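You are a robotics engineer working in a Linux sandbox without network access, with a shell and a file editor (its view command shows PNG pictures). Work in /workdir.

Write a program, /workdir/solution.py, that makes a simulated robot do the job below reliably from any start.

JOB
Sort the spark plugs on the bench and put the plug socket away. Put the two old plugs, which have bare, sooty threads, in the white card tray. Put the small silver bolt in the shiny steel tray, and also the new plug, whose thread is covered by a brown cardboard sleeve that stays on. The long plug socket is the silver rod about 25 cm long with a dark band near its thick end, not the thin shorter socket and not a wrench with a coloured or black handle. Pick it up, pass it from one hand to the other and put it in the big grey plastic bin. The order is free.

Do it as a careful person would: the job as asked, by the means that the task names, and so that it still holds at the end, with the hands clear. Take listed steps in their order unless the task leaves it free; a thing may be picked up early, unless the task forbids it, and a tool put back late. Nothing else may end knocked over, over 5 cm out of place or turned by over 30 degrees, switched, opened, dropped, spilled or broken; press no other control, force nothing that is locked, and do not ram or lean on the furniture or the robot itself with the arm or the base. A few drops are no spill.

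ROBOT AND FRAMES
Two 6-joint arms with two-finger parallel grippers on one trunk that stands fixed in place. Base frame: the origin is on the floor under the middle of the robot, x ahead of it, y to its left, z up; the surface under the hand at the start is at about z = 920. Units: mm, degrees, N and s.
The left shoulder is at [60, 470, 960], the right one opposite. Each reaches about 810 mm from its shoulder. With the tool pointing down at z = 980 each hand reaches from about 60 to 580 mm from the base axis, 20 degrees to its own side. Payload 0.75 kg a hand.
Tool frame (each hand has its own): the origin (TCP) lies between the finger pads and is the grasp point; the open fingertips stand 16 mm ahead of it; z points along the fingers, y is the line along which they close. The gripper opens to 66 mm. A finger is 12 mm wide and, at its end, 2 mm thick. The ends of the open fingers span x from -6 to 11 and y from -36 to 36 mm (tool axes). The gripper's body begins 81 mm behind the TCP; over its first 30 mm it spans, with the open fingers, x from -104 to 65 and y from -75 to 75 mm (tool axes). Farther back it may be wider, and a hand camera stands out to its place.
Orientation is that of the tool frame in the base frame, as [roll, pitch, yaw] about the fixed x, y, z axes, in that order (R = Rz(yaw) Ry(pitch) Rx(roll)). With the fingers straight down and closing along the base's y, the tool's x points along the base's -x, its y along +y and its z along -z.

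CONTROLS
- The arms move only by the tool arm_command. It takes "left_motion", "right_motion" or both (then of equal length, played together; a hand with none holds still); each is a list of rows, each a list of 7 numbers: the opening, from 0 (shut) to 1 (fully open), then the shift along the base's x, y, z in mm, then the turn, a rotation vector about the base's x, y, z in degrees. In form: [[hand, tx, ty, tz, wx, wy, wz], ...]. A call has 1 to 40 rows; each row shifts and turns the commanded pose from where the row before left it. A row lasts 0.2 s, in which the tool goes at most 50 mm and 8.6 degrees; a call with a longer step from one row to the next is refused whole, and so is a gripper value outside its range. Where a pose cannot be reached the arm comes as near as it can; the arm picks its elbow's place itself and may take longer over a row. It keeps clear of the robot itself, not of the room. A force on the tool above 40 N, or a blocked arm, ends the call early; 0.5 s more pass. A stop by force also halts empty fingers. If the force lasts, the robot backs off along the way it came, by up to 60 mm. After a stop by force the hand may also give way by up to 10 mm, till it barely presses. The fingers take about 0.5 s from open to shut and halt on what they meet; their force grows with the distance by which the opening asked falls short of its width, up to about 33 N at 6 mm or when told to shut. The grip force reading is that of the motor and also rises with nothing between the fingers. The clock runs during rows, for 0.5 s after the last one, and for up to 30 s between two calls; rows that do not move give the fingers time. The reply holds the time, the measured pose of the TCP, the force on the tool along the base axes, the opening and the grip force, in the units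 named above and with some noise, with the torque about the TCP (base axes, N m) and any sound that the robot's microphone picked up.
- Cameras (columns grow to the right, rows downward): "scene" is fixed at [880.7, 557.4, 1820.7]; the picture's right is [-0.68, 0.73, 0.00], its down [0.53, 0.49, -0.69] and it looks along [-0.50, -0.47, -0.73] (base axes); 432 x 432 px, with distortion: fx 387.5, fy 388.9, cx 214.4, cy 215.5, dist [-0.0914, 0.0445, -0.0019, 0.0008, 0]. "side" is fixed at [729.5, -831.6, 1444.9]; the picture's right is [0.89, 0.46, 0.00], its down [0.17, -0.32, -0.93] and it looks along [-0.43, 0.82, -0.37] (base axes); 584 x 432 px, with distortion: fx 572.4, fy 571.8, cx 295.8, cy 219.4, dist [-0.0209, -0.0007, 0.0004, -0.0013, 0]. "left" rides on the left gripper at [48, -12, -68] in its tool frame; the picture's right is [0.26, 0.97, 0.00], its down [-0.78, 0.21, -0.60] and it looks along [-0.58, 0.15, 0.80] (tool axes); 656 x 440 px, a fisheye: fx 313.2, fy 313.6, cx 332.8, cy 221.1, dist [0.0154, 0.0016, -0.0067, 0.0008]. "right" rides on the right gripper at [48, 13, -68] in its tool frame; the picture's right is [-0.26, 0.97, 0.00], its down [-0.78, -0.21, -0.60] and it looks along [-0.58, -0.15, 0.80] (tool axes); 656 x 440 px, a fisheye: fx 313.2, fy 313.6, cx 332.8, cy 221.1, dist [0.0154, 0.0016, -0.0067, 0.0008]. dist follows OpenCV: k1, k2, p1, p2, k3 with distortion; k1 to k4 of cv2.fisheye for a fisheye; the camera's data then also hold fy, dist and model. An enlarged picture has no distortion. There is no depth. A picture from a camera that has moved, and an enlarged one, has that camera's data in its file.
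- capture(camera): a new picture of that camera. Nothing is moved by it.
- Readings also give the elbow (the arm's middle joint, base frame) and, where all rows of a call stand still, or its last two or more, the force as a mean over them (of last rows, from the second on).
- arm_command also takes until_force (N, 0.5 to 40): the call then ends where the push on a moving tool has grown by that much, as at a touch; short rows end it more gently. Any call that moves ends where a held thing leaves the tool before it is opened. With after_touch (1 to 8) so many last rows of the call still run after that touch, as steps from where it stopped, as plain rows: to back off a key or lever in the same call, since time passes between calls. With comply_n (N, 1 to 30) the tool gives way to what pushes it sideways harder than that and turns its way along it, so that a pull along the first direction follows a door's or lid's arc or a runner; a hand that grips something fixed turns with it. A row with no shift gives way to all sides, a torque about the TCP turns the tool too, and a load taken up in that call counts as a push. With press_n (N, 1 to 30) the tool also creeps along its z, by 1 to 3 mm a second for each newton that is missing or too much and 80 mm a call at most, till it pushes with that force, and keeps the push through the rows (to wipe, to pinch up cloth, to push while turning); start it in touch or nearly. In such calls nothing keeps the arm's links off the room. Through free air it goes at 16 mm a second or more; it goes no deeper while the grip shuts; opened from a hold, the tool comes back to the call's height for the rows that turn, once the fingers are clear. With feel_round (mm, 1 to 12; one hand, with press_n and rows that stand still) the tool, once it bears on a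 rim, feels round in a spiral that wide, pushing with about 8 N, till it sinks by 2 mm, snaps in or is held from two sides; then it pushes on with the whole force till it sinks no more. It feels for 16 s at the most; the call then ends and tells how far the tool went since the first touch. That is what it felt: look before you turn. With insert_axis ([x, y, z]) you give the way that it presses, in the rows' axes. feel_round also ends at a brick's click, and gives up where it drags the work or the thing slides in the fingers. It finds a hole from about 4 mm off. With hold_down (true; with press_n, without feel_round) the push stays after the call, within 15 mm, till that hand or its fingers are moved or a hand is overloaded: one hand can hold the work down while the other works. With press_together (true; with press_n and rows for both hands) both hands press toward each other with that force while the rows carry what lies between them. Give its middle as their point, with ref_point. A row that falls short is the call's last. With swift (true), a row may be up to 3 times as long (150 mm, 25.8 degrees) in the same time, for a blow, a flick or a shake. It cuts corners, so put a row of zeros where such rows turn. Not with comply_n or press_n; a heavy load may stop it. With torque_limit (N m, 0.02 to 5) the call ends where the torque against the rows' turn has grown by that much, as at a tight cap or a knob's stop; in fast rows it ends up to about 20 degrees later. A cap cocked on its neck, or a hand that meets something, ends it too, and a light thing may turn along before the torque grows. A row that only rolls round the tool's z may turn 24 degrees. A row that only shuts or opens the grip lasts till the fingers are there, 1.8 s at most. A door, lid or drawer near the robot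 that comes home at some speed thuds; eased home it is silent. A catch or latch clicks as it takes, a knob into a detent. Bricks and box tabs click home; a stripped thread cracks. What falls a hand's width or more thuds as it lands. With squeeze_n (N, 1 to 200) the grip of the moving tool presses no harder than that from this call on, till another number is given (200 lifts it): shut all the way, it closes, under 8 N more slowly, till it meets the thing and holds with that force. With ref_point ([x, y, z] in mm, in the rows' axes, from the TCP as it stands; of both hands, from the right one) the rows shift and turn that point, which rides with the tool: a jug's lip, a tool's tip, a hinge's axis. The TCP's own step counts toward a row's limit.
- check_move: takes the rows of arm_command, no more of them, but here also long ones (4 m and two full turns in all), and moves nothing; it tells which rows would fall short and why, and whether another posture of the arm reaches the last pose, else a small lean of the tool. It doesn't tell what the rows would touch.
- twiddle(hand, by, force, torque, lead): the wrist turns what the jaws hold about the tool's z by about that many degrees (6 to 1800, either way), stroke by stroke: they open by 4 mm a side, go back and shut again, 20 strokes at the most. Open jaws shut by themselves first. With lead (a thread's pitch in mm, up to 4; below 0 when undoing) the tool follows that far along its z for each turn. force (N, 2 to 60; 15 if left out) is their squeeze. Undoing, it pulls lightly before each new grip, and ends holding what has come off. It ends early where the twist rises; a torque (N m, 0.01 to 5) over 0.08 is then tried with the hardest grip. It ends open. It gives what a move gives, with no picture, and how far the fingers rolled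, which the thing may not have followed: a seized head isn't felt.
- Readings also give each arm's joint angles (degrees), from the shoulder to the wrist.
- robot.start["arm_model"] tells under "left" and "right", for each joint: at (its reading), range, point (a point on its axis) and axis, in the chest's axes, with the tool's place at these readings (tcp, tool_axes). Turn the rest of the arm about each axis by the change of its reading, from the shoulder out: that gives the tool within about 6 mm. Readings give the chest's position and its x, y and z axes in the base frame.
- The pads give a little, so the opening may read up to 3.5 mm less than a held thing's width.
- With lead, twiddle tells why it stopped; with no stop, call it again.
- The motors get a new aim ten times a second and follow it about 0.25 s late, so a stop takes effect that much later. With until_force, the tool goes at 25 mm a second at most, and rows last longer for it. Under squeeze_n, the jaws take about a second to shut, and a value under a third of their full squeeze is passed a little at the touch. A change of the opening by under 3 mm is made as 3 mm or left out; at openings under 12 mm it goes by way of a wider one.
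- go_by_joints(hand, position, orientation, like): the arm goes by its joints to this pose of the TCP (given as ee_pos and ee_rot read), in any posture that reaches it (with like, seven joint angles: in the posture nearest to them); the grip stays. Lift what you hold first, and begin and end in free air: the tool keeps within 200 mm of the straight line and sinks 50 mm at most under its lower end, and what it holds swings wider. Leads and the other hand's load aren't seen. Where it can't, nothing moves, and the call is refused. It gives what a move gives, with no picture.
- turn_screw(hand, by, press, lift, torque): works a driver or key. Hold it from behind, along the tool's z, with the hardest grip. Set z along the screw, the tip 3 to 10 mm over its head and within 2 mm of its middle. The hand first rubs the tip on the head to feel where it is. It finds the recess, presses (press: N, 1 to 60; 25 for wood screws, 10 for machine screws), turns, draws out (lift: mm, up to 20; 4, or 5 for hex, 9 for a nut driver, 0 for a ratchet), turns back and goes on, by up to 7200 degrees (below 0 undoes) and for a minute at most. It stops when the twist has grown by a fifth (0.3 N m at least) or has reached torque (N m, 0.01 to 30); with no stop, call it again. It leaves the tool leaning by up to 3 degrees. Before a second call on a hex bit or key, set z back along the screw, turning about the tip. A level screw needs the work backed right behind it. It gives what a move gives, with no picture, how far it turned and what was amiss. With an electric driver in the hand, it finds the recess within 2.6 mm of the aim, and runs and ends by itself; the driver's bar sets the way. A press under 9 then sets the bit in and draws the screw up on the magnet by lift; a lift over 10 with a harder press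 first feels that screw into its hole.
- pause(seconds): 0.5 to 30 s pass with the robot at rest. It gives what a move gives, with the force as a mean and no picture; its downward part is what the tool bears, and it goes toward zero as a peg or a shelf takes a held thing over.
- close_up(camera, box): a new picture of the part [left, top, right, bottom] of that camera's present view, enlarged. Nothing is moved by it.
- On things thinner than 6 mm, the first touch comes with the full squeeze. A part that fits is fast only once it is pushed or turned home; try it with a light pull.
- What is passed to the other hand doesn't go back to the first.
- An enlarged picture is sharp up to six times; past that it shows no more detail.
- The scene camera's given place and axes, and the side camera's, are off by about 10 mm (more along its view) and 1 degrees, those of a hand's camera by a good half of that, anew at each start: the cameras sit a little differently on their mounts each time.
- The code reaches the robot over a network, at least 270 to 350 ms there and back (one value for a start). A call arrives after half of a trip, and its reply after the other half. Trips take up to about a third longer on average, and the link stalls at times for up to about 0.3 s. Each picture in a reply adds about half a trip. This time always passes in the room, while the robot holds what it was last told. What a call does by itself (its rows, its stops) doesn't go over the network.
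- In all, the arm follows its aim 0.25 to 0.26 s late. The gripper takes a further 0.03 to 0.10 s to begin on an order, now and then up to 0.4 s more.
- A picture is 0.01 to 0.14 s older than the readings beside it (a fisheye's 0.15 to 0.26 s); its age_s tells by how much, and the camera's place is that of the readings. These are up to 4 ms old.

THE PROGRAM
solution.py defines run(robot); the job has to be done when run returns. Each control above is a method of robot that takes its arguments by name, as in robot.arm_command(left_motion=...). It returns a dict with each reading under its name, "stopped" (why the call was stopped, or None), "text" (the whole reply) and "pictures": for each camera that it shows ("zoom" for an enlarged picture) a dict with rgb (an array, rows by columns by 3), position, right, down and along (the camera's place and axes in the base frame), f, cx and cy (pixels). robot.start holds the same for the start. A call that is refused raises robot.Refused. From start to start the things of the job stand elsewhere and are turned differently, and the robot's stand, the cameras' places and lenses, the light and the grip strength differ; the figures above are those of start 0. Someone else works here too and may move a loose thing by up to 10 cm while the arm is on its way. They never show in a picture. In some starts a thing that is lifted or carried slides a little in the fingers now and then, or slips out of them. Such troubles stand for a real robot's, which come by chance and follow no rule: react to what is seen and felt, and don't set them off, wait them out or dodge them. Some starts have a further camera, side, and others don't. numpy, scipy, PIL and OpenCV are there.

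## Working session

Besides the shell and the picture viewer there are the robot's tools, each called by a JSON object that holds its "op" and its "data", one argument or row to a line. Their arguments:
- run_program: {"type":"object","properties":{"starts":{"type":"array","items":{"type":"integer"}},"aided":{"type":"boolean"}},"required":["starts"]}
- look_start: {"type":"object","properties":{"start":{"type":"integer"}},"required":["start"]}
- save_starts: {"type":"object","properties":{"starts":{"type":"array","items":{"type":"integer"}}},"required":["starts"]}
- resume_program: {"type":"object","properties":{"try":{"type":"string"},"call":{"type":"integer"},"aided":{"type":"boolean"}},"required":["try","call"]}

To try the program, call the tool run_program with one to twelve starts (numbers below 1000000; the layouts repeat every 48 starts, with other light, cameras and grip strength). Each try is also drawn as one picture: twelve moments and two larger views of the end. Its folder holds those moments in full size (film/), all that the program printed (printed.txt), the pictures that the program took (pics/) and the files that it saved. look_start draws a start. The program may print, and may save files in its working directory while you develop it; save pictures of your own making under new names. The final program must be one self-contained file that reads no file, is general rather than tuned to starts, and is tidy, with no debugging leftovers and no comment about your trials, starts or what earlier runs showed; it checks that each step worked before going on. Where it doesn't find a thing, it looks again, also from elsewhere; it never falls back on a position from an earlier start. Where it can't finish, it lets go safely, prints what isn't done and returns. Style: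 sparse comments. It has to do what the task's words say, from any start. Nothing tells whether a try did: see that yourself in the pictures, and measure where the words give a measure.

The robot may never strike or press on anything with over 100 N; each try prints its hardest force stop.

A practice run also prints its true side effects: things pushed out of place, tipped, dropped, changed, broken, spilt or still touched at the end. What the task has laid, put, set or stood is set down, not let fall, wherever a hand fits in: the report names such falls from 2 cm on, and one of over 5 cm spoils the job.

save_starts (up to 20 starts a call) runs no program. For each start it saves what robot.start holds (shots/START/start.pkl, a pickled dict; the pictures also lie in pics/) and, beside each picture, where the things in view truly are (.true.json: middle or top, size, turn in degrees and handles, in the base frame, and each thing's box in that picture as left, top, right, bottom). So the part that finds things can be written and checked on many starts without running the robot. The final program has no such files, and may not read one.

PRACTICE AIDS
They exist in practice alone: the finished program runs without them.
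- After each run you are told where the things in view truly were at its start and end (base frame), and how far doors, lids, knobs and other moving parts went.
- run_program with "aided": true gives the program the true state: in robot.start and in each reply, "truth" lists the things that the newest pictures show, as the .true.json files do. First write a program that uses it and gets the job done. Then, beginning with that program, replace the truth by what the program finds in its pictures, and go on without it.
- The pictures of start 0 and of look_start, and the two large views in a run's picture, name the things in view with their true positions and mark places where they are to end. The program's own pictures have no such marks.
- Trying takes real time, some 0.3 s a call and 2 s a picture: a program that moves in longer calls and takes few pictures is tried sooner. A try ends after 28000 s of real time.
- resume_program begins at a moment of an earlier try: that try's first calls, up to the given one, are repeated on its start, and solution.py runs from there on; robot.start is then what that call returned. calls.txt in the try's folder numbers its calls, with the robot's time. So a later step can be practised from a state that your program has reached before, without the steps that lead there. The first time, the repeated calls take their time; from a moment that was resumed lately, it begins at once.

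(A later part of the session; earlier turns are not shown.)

```bash
cd /workdir/dev; cat p5_arm.py p6_sight.py
```

```text
# ---------------------------------------------------------------- moving

def steps_between(A, B, stride, angle):
    change = between(A, B)
    return int(np.ceil(max(length(change[:3]) / stride, length(change[3:]) / angle, 1e-3)))


class Arm:
    """One arm. Each joint rests short of its aim by a lag that depends on the way it came; the lags are learned."""
    LAGS = np.array([[-0.15, -0.25, -0.1, -0.15, -0.1, -0.1], [0.15, 1.85, 0.9, 0.1, 0.3, 0.1]])  # rising, falling

    def __init__(self, robot, hand, rig):
        self.robot, self.hand, self.rig = robot, hand, rig
        self.read(robot.start)
        self.aim, self.opening, self.grasp, self.way = self.q, FULL_OPEN, None, None
        self.lags, self.aim_known = self.LAGS.copy(), True

    def read(self, reply):
        R = Rotation.from_euler('xyz', reply[f'{self.hand}_ee_rot'], degrees=True).as_matrix()
        self.q = backward(pose(R, reply[f'{self.hand}_ee_pos'] - SHOULDER[self.hand]))
        self.width, self.posture = reply[f'{self.hand}_grip_width'], reply[f'{self.hand}_joint angles']

    @property
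    def tool(self):
        return self.rig.tool(self.hand, self.q)

    def parts(self):
        return arm_parts(self.hand, self.tool, self.rig.elbow(self.hand, self.q), self.width)

    def load(self):
        """The hull of what the hand holds, as a list."""
        if not self.grasp:
            return []
        return [block(self.tool @ inverse(self.grasp.grip), self.grasp.kind.size[[0, 1, 1]] + 5)]

    def obstacles(self):
        tool, elbow = self.tool, self.rig.elbow(self.hand, self.q)
        tip, base, palm, wrist = carry(tool, [(0, 0, 0), (0, 0, -50), (-15, 0, -105), (0, 0, -WRIST)])
        held = [Capsule(*self.grasp.points(tool)[[0, -1]], 10)] if self.grasp else []
        return held + [Capsule(tip, base, 22), Capsule(palm, (palm + wrist) / 2, 80), Capsule(wrist, elbow, 50)]

    def send(self, aims):
        rows, last = [], forward(self.aim)[0]
        for aim in aims:
            T = forward(aim)[0]
            count = steps_between(last, T, 48, 8.3)
            rows += [[float(np.clip(self.opening / FULL_OPEN, 0, 1)), *map(float, between(last, T) / count)]] * count
            last = T
        for i in range(0, len(rows), 40):
            reply = self.robot.arm_command(**{f'{self.hand}_motion': rows[i:i + 40]})
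            self.read(reply)
            if reply['stopped'] or 'out of reach' in reply['text']:
                self.aim, self.aim_known = self.q, False
                raise Stopped(f'the {self.hand} arm was stopped ({reply["stopped"] or "out of reach"})')
        self.aim = aims[-1]

    def reset_aim(self):
        """After a stop only a move to an absolute pose tells again what the arm is aiming at."""
        if not self.aim_known:
            self.aim_known, self.aim = True, self.q - self.lags_at(self.q).mean(0)
            T = forward(self.aim)[0]
            self.read(self.robot.go_by_joints(
                hand=self.hand, position=(T[:3, 3] + SHOULDER[self.hand]).tolist(), like=list(self.posture),
                orientation=Rotation.from_matrix(T[:3, :3]).as_euler('xyz', degrees=True).tolist()))

    def lags_at(self, q):
        """The shoulder's lags grow with the arm's reach."""
        reach = length(carry(forward(q)[0], [-110 * UP])[0, :2])
        return self.lags + np.outer([0.0017, 0.005], np.eye(6)[1]) * (reach - 400)

    def follow(self, corners, stride=40, free=True):
        """Goes through these joint angles; only a move that ends in free air tells about the lags."""
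        path = along_path([self.q, *corners], stride)
        at, aims, sense = self.q, [self.aim], np.zeros(6)
        for q in path:
            moves = abs(q - at) > 0.1
            at, sense = np.where(moves, q, at), np.where(moves, np.sign(q - at), sense)
            aims.append(np.where(moves, q - np.where(sense > 0, *self.lags_at(q)), aims[-1]))
        self.send(aims[1:] + aims[-1:])
        if free and self.aim_known:
            surprise = (self.q - self.aim - self.lags_at(self.q)) * [sense > 0, sense < 0]
            if abs(surprise[:, [0, 1]]).max() > 3:
                raise Stopped(f'something holds the {self.hand} arm back')
            self.lags = np.clip(self.lags + 0.5 * surprise, self.LAGS - 1.3, self.LAGS + 1.3)

    def miss(self, T):
        return (carry(self.tool, [PAD]) - carry(T, [PAD]))[0]

    def slide(self, tools, stride=20, free=True):
        self.follow([self.rig.joints(self.hand, T) for T in tools], stride, free)

    def touch_down(self, T):
        """Goes on down till the hand rests lightly on something; tells how far above a pose that is."""
        press = np.clip(5 * (length(T[:3, 3] - SHOULDER[self.hand]) / 600) ** 2, 2.5, 5)
        depth, height = 0, self.miss(T)[2]
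        for _ in range(3):
            depth, before = np.clip(press - height, depth + 1.5, 8), height
            self.slide([shifted(T, -depth * UP)], free=False)
            height = self.miss(T)[2]
            if height > before - 1:
                break
        return height

    def home_in(self, T, tolerance=3):
        for _ in range(4):
            if length(self.miss(T)) > tolerance:
                self.slide([T])

    def holds(self, grasp):
        return 3 < self.width < 2 * grasp.kind.size[1] + 9

    def withdraw(self):
        """Leaves by the way it came in; with a load, no higher than it must."""
        if self.way:
            clear, above, midway = self.way[:3]
            self.slide([midway, above] if length(self.miss(above)) > length(between(midway, above)[:3]) else [above])
            self.home_in(above, 7)
            if not self.grasp:
                self.slide([clear])
            self.way = None

    def set_opening(self, opening):
        self.opening = opening
        self.send([self.aim] * 3)

    def let_go(self, opening=22):
        self.grasp = None
        self.set_opening(max(self.width + 11, opening))

    def lower_and_let_go(self):
        """Lowers what the hand holds till it meets something, and opens."""
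        self.way = [self.tool] * 3
        drop = self.load()[0][:, 2].min() + 5 - BENCH
        for depth in np.linspace(0, drop, int(drop / 12) + 2)[1:]:
            goal = shifted(self.way[0], -depth * UP)
            self.slide([goal], 10, free=False)
            if self.miss(goal)[2] > 8:
                break
        self.let_go()

# ---------------------------------------------------------------- looking

WORK_LOW, WORK_HIGH = np.array([250.0, -720.0]), np.array([790.0, 720.0])


class Sight:
    """Takes pictures and gives them as views with corrected poses, blind where the robot is in the way."""

    def __init__(self, robot, arms, rig, rng):
        self.robot, self.arms, self.rig, self.rng = robot, arms, rig, rng
        self.scene = robot.start['pictures']['scene']
        self.size = np.array(self.scene['rgb'].shape[1::-1])
        self.chart = None

    def zoom(self, low, high):
        box = [int(v) for v in (*np.maximum(low, 0), *np.minimum(high, self.size))]
        return self.robot.close_up(camera='scene', box=box)['pictures']['zoom']

    def from_scene(self, picture):
        return View(picture, self.rig.scene(), [part for arm in self.arms.values() for part in arm.parts() + arm.load()])

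    def overview(self):
        """The whole bench, stitched out of close-ups. The first one is kept as the chart of its grain."""
        pixels = project(self.scene, self.rig.scene(), Grid(WORK_LOW, WORK_HIGH, 20).points()).reshape(-1, 2)
        side = self.size.min() / 4
        cells, counts = np.unique(pixels[((pixels > 0) & (pixels < self.size - 12)).all(1)] // side, axis=0, return_counts=True)
        view = self.from_scene(stitch([self.zoom(cell * side - 3, cell * side + side + 3) for cell in cells[counts > 3]]))
        self.chart = self.chart or view
        return view

    def around(self, point, radius=250):
        eye = self.rig.scene()
        half = min(self.scene['f'] * radius / length(point - eye[:3, 3]), self.size.min() / 2)
        middle = np.clip(project(self.scene, eye, point), half, self.size - half)
        return self.from_scene(self.zoom(middle - half, middle + half))

    def capture(self, arm):
        return self.robot.capture(camera=arm.hand)['pictures'][arm.hand]

    def from_hand(self, arm, picture=None):
        """A view from a hand's camera; each one that matches the chart improves the rig's calibration."""
        picture, hand = picture or self.capture(arm), arm.hand
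        other = self.arms[OTHER[hand]]
        view = View(picture, self.rig.eye(hand, arm.q),
                    arm.parts()[:2 * len(FINGER)] + arm.load() + other.parts() + other.load())
        spread = [12, 12, 8, 4, 4, 4] if len(self.rig.matches[hand]) < 2 else [5, 5, 4, 1, 1, 1]
        self.chart.eye = self.rig.scene()
        fit, points = match_grain(view, self.chart, np.array(spread, float), self.rng)
        if fit > 0.4:
            self.rig.learn(hand, arm.q, view.eye, self.chart.eye, points, self.rng)
        view.eye, self.chart.eye = self.rig.eye(hand, arm.q), self.rig.scene()
        return view


class Bench:
    """What lies where."""

    def __init__(self, rng):
        self.rng, self.things, self.hints, self.edge = rng, [], [], None

    def find_edge(self, overview):
        """Finds where the bench begins, along x."""
        grid = Grid(WORK_LOW - 60, WORK_HIGH, 4)
        sheet = overview.flat(grid)
        share = (wood_of(sheet) * sheet[..., 3]).sum(1) / (sheet[..., 3].sum(1) + 20)
        self.edge = grid.xy[np.argmax(share > 0.4), 0, 0]

    def first(self, kind):
        return next((thing for thing in self.things if thing.kind is kind), None)

    def missing(self):
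        wanted = list(WANTED)
        for thing in self.things:
            wanted.remove(thing.kind)
        return wanted

    def unsorted(self):
        return [t for t in self.things if t.kind.home and not (t.within and t.within.kind is t.kind.home)]

    def obstacles(self, but=None):
        return [obstacle(thing) for thing in self.things if thing is not but]

    def forget(self, thing):
        self.things.remove(thing)
        self.hints.append(thing.place[:2])

    def blind(self, views, kind, but=None, within=None):
        """The views without the things that may hide one of this kind or be taken for it."""
        others = [t for t in self.things if t is not but and t is not within and (kind.home or not t.kind.home)]
        views = [view.without([t.hull(2) for t in others]) for view in views]
        return [view.into(within.hull(5), within.walls(), Thing.floor(kind, within)) for view in views] if within else views

    def add(self, thing):
        self.things.append(thing)
        for content in self.things:
            if content.within and content.within.kind is thing.kind:
                before, content.within = content.within, thing
                self.carry_along(content, before, thing.place)

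    def search(self, views, low=WORK_LOW, high=WORK_HIGH, skip=()):
        """Looks on the bare bench for what is missing; doubtful finds are noted as hints."""
        kinds = self.missing()
        for kind in skip:
            kinds.remove(kind)
        for kind in kinds:
            first = np.maximum(low, [self.edge + 0.7 * kind.size[1], WORK_LOW[1]])
            last = np.minimum(high, WORK_HIGH - (70 if kind.home else 0))
            if (last - first).min() < 10:
                continue
            thing = spot(kind, self.blind(views, kind), first, last, self.rng)
            if thing.score > kind.sure:
                self.add(thing)
            elif thing.score > kind.sure - 0.15:
                self.hints.append(thing.place[:2])

    def search_in(self, container, views):
        middle, reach = container.place[:2], length(container.kind.size)
        for kind in self.missing():
            if kind.home:
                thing = spot(kind, self.blind(views, kind, None, container), middle - reach, middle + reach, self.rng, container)
                if thing.score > kind.inside.sure + 0.1:
                    self.add(thing)

    @staticmethod
    def carry_along(content, container, place):
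        twist = (place[2] - container.place[2] + 90) % 180 - 90
        offset = turn(2, twist)[:2, :2] @ (content.place[:2] - container.place[:2])
        content.place = np.r_[place[:2] + offset, content.place[2] + twist]

    def move(self, thing, place):
        if not thing.kind.home:
            place = np.r_[place[:2], thing.place[2] + (place[2] - thing.place[2] + 90) % 180 - 90]
        for content in self.things:
            if content.within is thing:
                self.carry_along(content, thing, place)
        thing.place = place

    def locate(self, thing, views):
        """What the views show at or near a thing's place, each by itself or else all together."""
        kind, within, middle = thing.kind, thing.within, thing.place[:2]
        views, sure = self.blind(views, kind, thing, within), (kind.inside if within else kind).sure
        sights = []
        for group in [[view] for view in views] + [views] * (len(views) > 1):
            sights.append(settle(kind, group, [thing.place], 4, self.rng, within, 0 if kind.home else 0.006))
            if sights[-1].shown > 0.8 and sights[-1].score > (0.7 if kind is BIN else sure):
                return sights[-1]
        if sights[-1].shown < 0.6:
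            return sights[-1]
        found = max((sight for sight in sights if sight.shown >= 0.6), key=lambda sight: sight.score)
        other = spot(kind, views, middle - 115, middle + 115, self.rng, within, thing.place[2] if kind is BIN else None)
        return other if other.shown > 0.7 and other.score > max(found.score + 0.08, sure - 0.04) else found

    def track(self, thing, views):
        """Follows a thing to where the views show it, and tells whether they do; forgets it if it is gone."""
        found = self.locate(thing, views)
        enough = 0.45 if thing.kind in (WHITE_TRAY, STEEL_TRAY) else 0.6
        seen = found.shown >= enough and found.score > (thing.kind.inside if thing.within else thing.kind).sure - 0.12
        if seen:
            self.move(thing, found.place)
        elif found.shown > 0.75 and not thing.within:
            self.forget(thing)
        return seen

    def update(self, views, middle=None):
        """Tracks all that stands on the bare bench, or only what is near a point; returns what was seen."""
        near = [t for t in self.things if not t.within and (middle is None or t.outside(middle[:2]) < 200)]
        return [t for t in sorted(near, key=lambda t: WANTED.index(t.kind)) if self.track(t, views)]

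    def free_places(self, kind, views, wish, origin):
        """Stretches of bare bench that would take a thing, nearest to a point first, and then the place it came from."""
        site = Kind('bench', kind.size + [16, 24], 0, [], 0)
        x, y = site.size
        marks = [('clear', [0], strip(-x, x, np.linspace(-y, y, 7), 8), 1)]
        places = self.rng.uniform([self.edge + 70, -500, 0], [620, 500, 180], (6000, 3))
        evidence = Evidence(self.blind(views, kind), Grid(WORK_LOW - 100, WORK_HIGH, 3), site)
        places = places[evidence.rate(marks, places) > 0.1]
        places = apart(places[np.argsort(length(places[:, :2] - wish))], 6, 50, 45)
        return [Thing(site, place) for place in [*places, origin]]
```

```bash
cd /workdir/dev; cat p3_things.py; cat dbg.py drop.py
```

```text
# ---------------------------------------------------------------- shapes of the robot

def loft(near, far, spacing=17):
    """Points on the skin of a body between two rectangles (z, x0, x1, y0, y1) of the tool frame."""
    near, far = np.array(near, float), np.array(far, float)
    levels = np.linspace(near, far, int(np.ceil(abs(far[0] - near[0]) / spacing)) + 1)
    points = []
    for i, (z, x0, x1, y0, y1) in enumerate(levels):
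        xs, ys = (np.linspace(a, b, int(np.ceil(abs(b - a) / spacing)) + 1) for a, b in ((x0, x1), (y0, y1)))
        points += [(x, y, z) for x in xs for y in ys if i == 0 or x in (x0, x1) or y in (y0, y1)]
    return np.array(points)


FINGER = [loft((16, -2, 8, 0, 2), (-12, -12, 15, 2, 15), 10), loft((-12, -12, 15, 2, 15), (-38, -29, 26, 2, 27), 14),
          loft((-48, -29, 26, 2, 27), (-73, -22, 17, 2, 25))]
BODY = [loft((-73, -22, 17, -76, 76), (-102, -26, 21, -76, 76)),
        loft((-99, -42, 28, -55, 55), (-103, -42, 28, -55, 55), 24),
        loft((-66, 46, 58, -24, 24), (-92, 38, 65, -24, 24)),
        loft((-92, -110, -95, -25, 25), (-114, -120, -62, -25, 25)),
        loft((-125, -100, 12, -25, 25), (-140, -72, 25, -32, 32), 24),
        loft((-165, -42, 32, -36, 36), (-218, -32, 32, -36, 36), 24)]


def fingers(opening):
    return [(part + [0, opening / 2, 0]) * [1, side, 1] for part in FINGER for side in (1, -1)]


def block(T, half):
    return carry(T, np.array([(x, y, z) for x in (-1, 1) for y in (-1, 1) for z in (-1, 1)]) * half)


def arm_parts(hand, tool, elbow, opening):
    """Convex pieces that cover one arm."""
    cube = block(pose(), 36)
    wrist = tool[:3, 3] - WRIST * tool[:3, 2]
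    links = [(SHOULDER[hand] - 60 * UP, elbow), (elbow, wrist)]
    return ([carry(tool, part) for part in fingers(opening) + BODY]
            + [np.concatenate([cube + a, cube + b]) for a, b in links])


# ---------------------------------------------------------------- what the things look like

def strip(start, end, offsets, step=4):
    return np.array([(s, d, 90) for s in np.arange(start, end + 0.1, step) for d in offsets], float)


def flanks(start, end, offset, step=6):
    return strip(start, end, (-offset, offset), step)


def outline(half_x, half_y, corner=8, step=10):
    """Points (x, y, direction of the normal) on a rectangle's sides."""
    xs, ys = (np.linspace(corner - h, h - corner, int(2 * h / step)) for h in (half_x, half_y))
    return np.array([(x, s * half_y, 90) for x in xs for s in (-1, 1)] + [(s * half_x, y, 0) for y in ys for s in (-1, 1)])


def plug_marks(look, start, end):
    z = [7]
    return [('white', z, strip(-35, -11, (-2, 2)), 1), ('wood', z, strip(-7, 12, (-3, 0, 3)), -1),
            ('wood', z, strip(-43, -39, [0]), -0.3), (look, z, strip(start, end, (-3, 3)), 2),
            (look, z, flanks(start, end, 15), -0.7), (look, z, strip(-35, -11, [0]), -0.5),
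            ('wood', z, np.r_[flanks(-42, -14, 10), flanks(-6, 42, 14)], 1), ('wood', z, strip(-54, 54, [0], 108), 0.4),
            ('edge', z, np.r_[flanks(-36, -10, 6), flanks(-5, 42, 8)], 1)]


def contained_plug_marks(look, start, end):
    z = [7]
    return [('white', z, strip(-35, -11, (-2, 2)), 1), (look, z, strip(start, end, (-3, 3)), 2),
            (look, z, flanks(start, end, 15), -0.7), (look, z, strip(-35, -11, [0]), -0.5),
            ('edge', z, np.r_[flanks(-36, -10, 6), flanks(-5, 42, 8)], 1.5)]


def tray_marks(half_x, half_y, height, corner):
    top = [height]
    return [('grey', top, np.r_[outline(half_x - 5, half_y - 5, corner), outline(half_x - 25, half_y - 25)], 1),
            ('wood', [0, height], outline(half_x + 6, half_y + 6, corner), 1),
            ('edge', top, outline(half_x - 1, half_y - 1, corner), 1.5)]


def bin_marks():
    rim = outline(116, 73.5)
    front = rim[:, 0] == 116
    notch = rim[front & (abs(rim[:, 1]) < 55)]
    return [('grey', [69, 125], np.r_[outline(109, 67, step=16), outline(80, 40, step=24)], 1),
            ('grey', [0], outline(109, 67, step=16), 1),
            ('wood', [0, 125], outline(126, 83, step=16), 1), ('edge', [125], rim[~front], 2),
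            ('edge', [125], notch, -0.6), ('edge', [69], notch, 0.6), ('edge', [125], notch * [-1, 1, 1], 0.5)]


class Kind:
    """size is half the length and half the width; marks are (look, heights, points, weight) in the thing's frame.

    hold is where along its axis it is gripped (from, best, to, leeway); at its shoulder the fingers would slide off.
    """

    def __init__(self, name, size, height, marks, sure, home=None, hold=None, shoulder=np.inf):
        self.name, self.size, self.height, self.marks = name, np.array(size, float), height, marks
        self.sure, self.home, self.hold, self.shoulder = sure, home, hold, shoulder
        self.opening = 2 * size[1] + 19
        self.coarsest, self.flattest = min(4.5, 0.4 * size[1]), 0.52 if home else 0.2

    def contained(self, marks, sure):
        """Notes what it looks like on a container's floor."""
        self.inside = Kind(self.name, self.size, self.height, marks, sure, self.home, self.hold)


WHITE_TRAY = Kind('white tray', (70, 45), 30, tray_marks(70, 45, 30, 6) + [
    ('dark', [30], outline(64, 39), -0.5), ('white', [0, 30], outline(50, 28), 0.3)], 0.74)
STEEL_TRAY = Kind('steel tray', (75, 55), 25, tray_marks(75, 55, 25, 16), 0.76)
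BIN = Kind('bin', (117.5, 75), 125, bin_marks(), 0.45)
BIN_FOOT, BIN_SLOPE = np.array([-102.0, 0.0, 13.0]), 17
OLD_PLUG = Kind('old plug', (46, 7.5), 7.5, plug_marks('dark', 24, 40), 0.75, WHITE_TRAY, (-29, 0, 28, 11), -13)
NEW_PLUG = Kind('new plug', (47, 7.5), 7.5, plug_marks('card', 18, 44), 0.72, STEEL_TRAY, (-29, -2, 1, 11), -13)
BOLT = Kind('bolt', (14, 4), 4.5, [
    ('grey', [5], np.r_[strip(-11, 11, [0], 2), flanks(-11, -8, 2.5, 3)], 2), ('dark', [5], strip(-11, 11, [0]), -0.5),
    ('wood', [5], np.r_[flanks(-4, 14, 7.5, 3), flanks(-14, -6, 11, 4)], 1.2),
    ('wood', [5], strip(-19, 19, (-3, 3), 38), 0.8), ('clear', [5], outline(22, 15, 1, 2.5), 1.3),
    ('edge', [5], flanks(-3, 12, 3.5, 3), 0.7)], 0.78, STEEL_TRAY, (-8, -5, -2, 3))
SOCKET = Kind('plug socket', (125, 8), 9, [
    ('grey', [9], np.r_[strip(-115, 2, (-2, 2), 9), strip(68, 118, (-4, 4), 10)], 1.5),
    ('dark', [9], strip(12, 58, (-3, 3), 4.6), 1.2),
    ('dark', [9], np.r_[strip(-40, -10, [0], 10), strip(-2, 6, [0], 2), strip(64, 68, [0], 2), strip(80, 110, [0], 10)], -0.7),
    ('wood', [9], np.r_[flanks(-95, 0, 13, 12), flanks(12, 120, 18, 12)], 1),
    ('wood', [9], strip(-136, 136, (-4, 4), 272), 0.6),
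    ('edge', [9], np.r_[flanks(-98, 4, 6.5, 10), flanks(14, 120, 9.5, 10)], 1)], 0.65, BIN, (-20, 5, 22, 22))
OLD_PLUG.contained(contained_plug_marks('dark', 24, 40), 0.6)
NEW_PLUG.contained(contained_plug_marks('wood', 18, 44), 0.6)
BOLT.contained([('edge', [5], np.r_[flanks(-3, 12, 3.2, 2), flanks(-12, -8, 5, 2)], 2),
                ('edge', [5], np.array([(s, d, 0) for s in (-14, 14) for d in (-2, 0, 2)], float), 1),
                ('edge', [5], np.r_[flanks(18, 26, 3.2, 2), flanks(-26, -18, 4, 2)], -0.7)], 0.4)
SOCKET.contained([('dark', [9], strip(14, 54, (-3, 3), 5), 1), ('dark', [9], strip(72, 112, [0], 8), -0.5),
                  ('edge', [9], np.r_[flanks(-98, 4, 6, 10), flanks(14, 120, 9, 10)], 2)], 0.45)
WANTED = [BIN, WHITE_TRAY, STEEL_TRAY, SOCKET, NEW_PLUG, OLD_PLUG, OLD_PLUG, BOLT]


class Thing:
    """place is x, y and yaw; score tells how well it matched in the pictures, shown how much of it they showed."""

    def __init__(self, kind, place, within=None, score=1.0, shown=1.0):
        self.kind, self.place, self.within = kind, np.array(place, float), within
        self.score, self.shown, self.awaits = score, shown, 0

    @property
    def axis(self):
        return self.floor(self.kind, self.within) @ shifted(self.frame, self.kind.height * UP)

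    @staticmethod
    def floor(kind, container):
        """What takes a thing from lying on the bench to lying in a container: the plug socket lies aslant in the bin."""
        if container and container.kind is BIN and kind is SOCKET:
            foot = container.frame @ pose(p=BIN_FOOT)
            return foot @ pose(turn(1, -BIN_SLOPE)) @ pose(p=(BIN_FOOT[2] - kind.height) * UP) @ inverse(foot)
        return pose(p=2 * UP if container else 0 * UP)

    @property
    def frame(self):
        return pose(turn(2, self.place[2]), [*self.place[:2], BENCH])

    def outside(self, xy):
        """How far points lie outside the footprint; below zero within it."""
        x, y, c, s = np.float32([*self.place[:2], *self.frame[:2, 0]])
        dx, dy = xy[..., 0] - x, xy[..., 1] - y
        return np.maximum(abs(c * dx + s * dy) - float(self.kind.size[0]), abs(c * dy - s * dx) - float(self.kind.size[1]))

    def hull(self, margin=0):
        middle = self.kind.height if self.kind.home else self.kind.height / 2
        return block(self.axis @ pose(p=(middle - self.kind.height) * UP), np.r_[self.kind.size, middle] + margin)

    def walls(self):
        x, y, z = *self.kind.size, self.kind.height / 2
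        front = z / 2 if self.kind is BIN else z
        return [block(self.frame @ pose(p=(a * x, b * y, h)), (1 if a else x, 1 if b else y, h))
                for a, b, h in ((1, 0, front), (-1, 0, z), (0, 1, z), (0, -1, z))]


class Evidence:
    """What several views together show on level planes over a grid, each look rated from -1 to 1."""

    def __init__(self, views, grid, kind):
        self.views, self.grid, self.kind, self.planes = views, grid, kind, {}

    def plane(self, height):
        if height not in self.planes:
            total, seen = 0, 0
            for view in self.views:
                sheet = view.flat(self.grid, height, self.kind.coarsest, self.kind.flattest)
                weight = shrunk(sheet[..., 3] > 0.9, 3)[..., None].astype(np.float32)
                total, seen = total + weight * self.looks(sheet), seen + weight
            layers = blur(total / np.maximum(seen, 1), 0.9)
            self.planes[height] = dict(zip(('wood', 'grey', 'white', 'dark', 'card', 'edge0', 'edge45'),
                                           cv2.split(layers)), seen=np.minimum(seen[..., 0], 1))
        return self.planes[height]

    def looks(self, sheet):
        light, yellow = sheet[..., 0], sheet[..., 1]
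        wood = wood_of(sheet)
        plain = ramp(yellow, -0.3, -0.6)
        grey = np.maximum(plain, ramp(light, -0.9, -1.3)) * ramp(yellow, -3.8, -3)
        around = blur(yellow * wood, 25 / self.grid.step) / (blur(wood, 25 / self.grid.step) + 0.05)
        card = ramp(yellow - around, 0.1, 0.33) * ramp(light, -0.75, -0.45) * ramp(abs(sheet[..., 2]), 0.25, 0.15)
        classes = [wood * (1 - 0.5 * card), grey, plain * ramp(light, -0.25, 0.1), ramp(light, -0.6, -1.2), card]
        gx, gy = np.gradient(blur(np.dstack([light, 0.35 * np.clip(yellow, -2, 0.8)]), 0.8), axis=(0, 1))
        xx, yy, xy = (gx * gx).sum(-1), (gy * gy).sum(-1), (gx * gy).sum(-1)
        strength = xx + yy + 0.05 ** 2
        return np.dstack([2 * c - 1 for c in classes] + [(xx - yy) / strength, 2 * xy / strength]).astype(np.float32)

    def rate(self, marks, places, coverage=False):
        angle = np.radians(places[:, 2:3])
        c, s = np.cos(angle), np.sin(angle)
        total = 0
        for look, heights, points, weight in marks:
            x, y = points[:, 0], points[:, 1]
            xy = np.stack([places[:, 0:1] + c * x - s * y, places[:, 1:2] + s * x + c * y], -1)
            if coverage:
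                value, weight = self.grid.read(self.plane(heights[-1])['seen'], xy), abs(weight)
            elif look == 'edge':
                plane, twice = self.plane(heights[0]), 2 * (angle + np.radians(points[:, 2]))
                value = self.grid.read(plane['edge0'], xy) * np.cos(twice) + self.grid.read(plane['edge45'], xy) * np.sin(twice)
            elif look == 'clear':
                value = np.sort(self.grid.read(self.plane(heights[0])['wood'], xy), 1)[:, :2]
            else:
                value = np.max([self.grid.read(self.plane(z)[look], xy) for z in heights], 0)
            total = total + weight * value.mean(1)
        return total / sum(abs(mark[3]) for mark in marks)


def spot(kind, views, low, high, rng, within=None, facing=None):
    """The likeliest place of a kind of thing with its middle between low and high."""
    marks, reach = (kind.inside if within else kind).marks, length(kind.size)
    step = 3.5 if kind.home is None else 1.5
    coarse = Evidence(views, Grid(np.subtract(low, reach + 15), np.add(high, reach + 15), step), kind)
    plane = coarse.plane(marks[0][1][-1])
    xy = Grid(low, high, 2 * step).xy
    if within:
        usable = (coarse.grid.read(plane['seen'], xy) > 0.5) & (within.outside(xy) < 0)
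    else:
        near_wood = coarse.grid.read(blur(np.maximum(plane['wood'], 0), 60 / step), xy)
        usable = (coarse.grid.read(plane['wood'], xy) < 0.3) & (near_wood > 0.08)
    flips = [0, 180] if facing is None and (kind.home or kind is BIN) else [0]
    angles = (facing or 0) + np.arange(-90, flips[-1] + 90, min(3.4 * step / np.radians(reach), 15))
    seeds = np.array(np.broadcast_arrays(xy[usable][:, None, 0], xy[usable][:, None, 1], angles)).reshape(3, -1).T
    if not len(seeds):
        return Thing(kind, [*low, 0], within, 0, 0)
    for thinning, kept in ((5, 6000), (1, 600)):
        sparse = [(look, z, points[::thinning], weight) for look, z, points, weight in marks]
        seeds = seeds[np.argsort(-in_batches(lambda X: coarse.rate(sparse, X), seeds))[:kept]]
    spread = np.array([1.5 * step, 1.5 * step, 1.5 * step / np.radians(reach)])
    seeds = evolve(lambda X: coarse.rate(marks, X), apart(seeds, 24, 10, 20), spread, rng)[0]
    found = [settle(kind, views, seed + np.outer(flips, UP), step, rng, within) for seed in apart(seeds, 4, 15, 360)]
    return max(found, key=lambda thing: thing.score)


def settle(kind, views, seeds, spread, rng, within=None, inertia=0.0):
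    """The thing that fits best near some places; inertia is what each mm from the first of them costs."""
    marks, reach, seeds = (kind.inside if within else kind).marks, length(kind.size), np.array(seeds)
    grid = Grid(seeds[:, :2].min(0) - reach - 30, seeds[:, :2].max(0) + reach + 30, 0.8 if kind.home else 1.2)
    evidence = Evidence(views, grid, kind)
    spread = spread * np.array([1, 1, 1 / np.radians(reach)])
    best = evolve(lambda X: evidence.rate(marks, X) - inertia * length(X[:, :2] - seeds[0, :2]),
                  np.repeat(seeds, 3, 0), spread, rng, 14, shrink=0.05)[0][:1]
    shown = evidence.rate(marks, best, True)[0]
    thing = Thing(kind, best[0], within, evidence.rate(marks, best)[0] / max(shown, 0.7), shown)
    if kind.home and len(views) == 1:
        # the marks lie on its round back, which a slanting view shifts along its axis
        eye = carry(inverse(thing.frame), [views[0].eye[:3, 3]])[0]
        thing.place[:2] += 0.7 * kind.height * np.clip(eye[0] / length(eye[1:]), -1.6, 1.6) * thing.frame[:2, 0]
    return thing


def apart(places, count, distance, angle):
    """The first places that differ from each other by a distance or an angle."""
    kept = places[:1]
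    for place in places[1:]:
        if len(kept) < count and ((length(kept[:, :2] - place[:2]) > distance)
                                  | (abs((kept[:, 2] - place[2] + 180) % 360 - 180) > angle)).all():
            kept = np.vstack([kept, place])
    return kept


# ---- dev only
import pickle, time, traceback, os
np.set_printoptions(suppress=True, linewidth=220, precision=1)
NAMES = {OLD_PLUG: ['old number 1 spark plug', 'old number 2 spark plug'], NEW_PLUG: ['new spark plug'], BOLT: ['coil bolt'], SOCKET: ['long spark plug socket'], WHITE_TRAY: ['white card tray'], STEEL_TRAY: ['steel parts tray'], BIN: ['parts bin']}
ALLN = sum(NAMES.values(), [])
class Spy:
    def __init__(s, robot):
        s.r, s.start, s.Refused, s.n, s.job, s.t, s.target = robot, robot.start, robot.Refused, 0, None, 0, None
        s.T = {t['name']: t for t in robot.start.get('truth') or []}; s.f = open('log.txt', 'w'); s.g = open('force.txt', 'w')
    def log(s, *a): print('#%d %.0fs' % (s.n, s.t), *a, file=s.f, flush=True)
    def __getattr__(s, name):
        def call(**k):
            r = getattr(s.r, name)(**k); s.n += 1; s.t = r.get('time', s.t)
            if r.get('stopped') or 'out of reach' in r['text'] or 'sound' in r['text'] or 'heard' in r['text']:
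                s.log('!!', [l[:130] for l in r['text'].split('\n') if not l.startswith(('left_', 'right_', 'chest', 'time', 'left joints', 'right joints', 'stops so'))], 'elbows', r['left_joint angles'][3], r['right_joint angles'][3])
            if name == 'arm_command':
                h = list(k)[0].split('_')[0]; print(s.n, h, *r[h + '_joint angles'], *r[h + '_ft_force'], file=s.g, flush=True)
            if name == 'go_by_joints': s.log('reset', k['hand'], np.subtract(r[k['hand'] + '_ee_pos'], k['position']), 'was', carry(forward(s.job.arms[k['hand']].q)[0], [[0, 0, 0]])[0] + SHOULDER[k['hand']] - k['position'], r['text'][:60].replace('\n', ' '))
            for t in r.get('truth') or []:
                if t['name'] in ALLN:
                    old = s.T.get(t['name']); s.T[t['name']] = t
                    held = [a for a in s.job.arms.values() if a.grasp and t['name'] in NAMES[a.grasp.kind]]
                    if old and not held and length(np.subtract(old['centre'], t['centre'])) > 4:
                        s.log('  truth moved', t['name'], old['centre'], t['centre'], t['yaw'], 'tilt', t['tilt'], 'hands', r.get('left_ee_pos'), r.get('right_ee_pos'))
            return r
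        return call
SPY = None
def watch(cls, name, after):
    f = getattr(cls, name)
    def g(self, *a, **k):
        t = time.process_time(); r = f(self, *a, **k); m = after(self, r, *a, **k)
        if m is not None: SPY.log(name, m, '(%.1fs)' % (time.process_time() - t) if time.process_time() - t > 1 else '')
        return r
    setattr(cls, name, g)
def err(t):
    c = [SPY.T[n]['centre'] for n in NAMES.get(t.kind, []) if n in SPY.T]
    return '%s%s%s' % (t.kind.name, t.place.round(), ' err%s' % min((t.place[:2] - x[:2] for x in c), key=length).round() if c else '')
def keep(v, tag, extra=None):
    p = dict(v.picture); p['rgb'] = cv2.imencode('.png', p['rgb'])[1]
    j = SPY.job
    pickle.dump(dict(n=SPY.n, tag=tag, pic=p, eye=v.eye, seen=cv2.imencode('.png', v.seen)[1], T=dict(SPY.T), extra=extra,
                     things=[(t.kind.name, t.place, t.within.kind.name if t.within else None) for t in j.bench.things],
                     arms={h: (a.tool, a.width, a.grasp and (a.grasp.kind.name, a.grasp.grip)) for h, a in j.arms.items()}), open('v%03d_%s.pkl' % (SPY.n, tag), 'wb'))
def inhand(a):
    if not a.grasp: return ''
    ax = a.tool @ inverse(a.grasp.grip); c = [SPY.T[n] for n in NAMES[a.grasp.kind] if n in SPY.T]
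    if not c: return ''
    t = min(c, key=lambda t: length(ax[:3, 3] - t['centre']))
    return 'held err%s slope %.0f/%.0f' % (np.round(t['centre'] - ax[:3, 3]), np.degrees(np.arccos(ax[2, 0])), t['tilt'])
_mg = match_grain
def match_grain(view, chart, spread, rng):
    e = view.eye; r = _mg(view, chart, spread, rng); d = between(e, view.eye); SPY.fit = 'fit %.2f %.1fmm %.1fdeg' % (r[0], length(d[:3]), length(d[3:])); return r
watch(Sight, 'from_hand', lambda s, r, a, *x: (keep(r, a.hand), '%s %s %s' % (a.hand, SPY.fit, inhand(a)))[1])
watch(Sight, 'from_scene', lambda s, r, p: keep(r, 'over' if 'covered' in p else 'scene'))
watch(Rig, 'fit_mount', lambda s, r, *a: '%.2f' % r)
watch(Bench, 'search', lambda s, r, *a, **k: ' '.join([t.kind.name[:5] + ' %.2f' % t.score + err(t).split('err')[-1].replace('.', '').replace('  ', ' ') for t in s.things if t.score != 1] + ['MISSING ' + k.name for k in s.missing()]))
watch(Bench, 'move', lambda s, r, t, p: None)
watch(Job, 'approach', lambda s, r, a, t, *x: '%s %s cost %.1f %s miss %s' % (a.hand, t.kind.name, r.cost, r.X.round(), a.miss(r.way[1])))
watch(Job, 'check_hold', lambda s, r, a, g: '%s w %.1f %s' % (a.hand, a.width, inhand(a)) if a.grasp else None)
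watch(Bench, 'locate', lambda s, r, t, v: '%s %.2f shown %.2f%s moved %.0f' % (err(r), r.score, r.shown, ' in' if t.within else '', length(r.place[:2] - t.place[:2])) if t.within or t is SPY.target or length(r.place[:2] - t.place[:2]) > 12 and r.shown > .6 or r.shown > .6 and r.score < t.kind.sure else None)
watch(Bench, 'search_in', lambda s, r, c, v: [err(t) + ' %.2f' % t.score for t in s.things if t.within is c])
watch(Bench, 'forget', lambda s, r, t: err(t))
watch(Job, 'look_at', lambda s, r, xy, *a, **k: '%s %d' % (np.round(xy), len(r)))
_ap = Job.approach
def approach(j, a, t, *x):
    SPY.target = t; return _ap(j, a, t, *x)
Job.approach = approach
watch(Planner, 'route', lambda s, r, h, a, b, o, ob, g: 'heights %s' % (s.rig.tool(h, np.array(r))[::2, 2, 3] - BENCH).round().astype(int) if len(r) > 1 else None)
watch(Bench, 'find_edge', lambda s, r, v: s.edge)
watch(Job, 'face_bin', lambda s, r, v: s.faced and err(s.faced) + ' true yaw %s' % (SPY.T.get('parts bin', {}).get('yaw', 0) - 90))
def lagrow(a, r, c, *x, **k):
    builtins.print(SPY.n, a.hand, 'free' if k.get('free', x[1] if len(x) > 1 else True) else 'touch', 'q', a.q.round(1), 'miss', (a.q - c[-1]).round(1), 'lag', (a.q - a.aim).round(1), file=LAG, flush=True)
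import builtins; LAG = open('lag.txt', 'w')
watch(Arm, 'follow', lagrow)
watch(Arm, 'touch_down', lambda s, r, T: '%.1f' % r)
_so = Arm.set_opening
def set_opening(a, o):
    SPY.log('grip', a.hand, '%.0f' % o, 'pad', carry(a.tool, [PAD])[0]); _so(a, o)
Arm.set_opening = set_opening
def print(*a, **k):
    import builtins
    if 'file' not in k: SPY.log('PRINT', *a)
    builtins.print(*a, **k)
_init = Job.__init__
def init(j, robot): _init(j, robot); SPY.job = j
Job.__init__ = init
_run = run
def run(robot):
    global SPY
    SPY = Spy(robot); t = time.time()
    try: _run(SPY)
    except Exception:
        SPY.log(traceback.format_exc()[-700:]); raise SystemExit('crash, see log')
    finally: SPY.log('end cpu %.0f wall %.0f' % (time.process_time(), time.time() - t))

_sd = Job.set_down
DROPPED = set()
def set_down(j, arm, site):
    k = arm.grasp.kind
    if k not in DROPPED and k in (OLD_PLUG, BOLT, SOCKET):
        DROPPED.add(k)
        p = j.planner.plan_put(arm.grasp, site, j.bench.obstacles())
        j.travel(arm, p.way[1])
        if k is not SOCKET: arm.slide([shifted(p.way[1], 35 * UP)])
        arm.set_opening(30); arm.set_opening(0)
        SPY.log('FORCED DROP', k.name)
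        raise Stopped('forced drop')
    return _sd(j, arm, site)
Job.set_down = set_down
```

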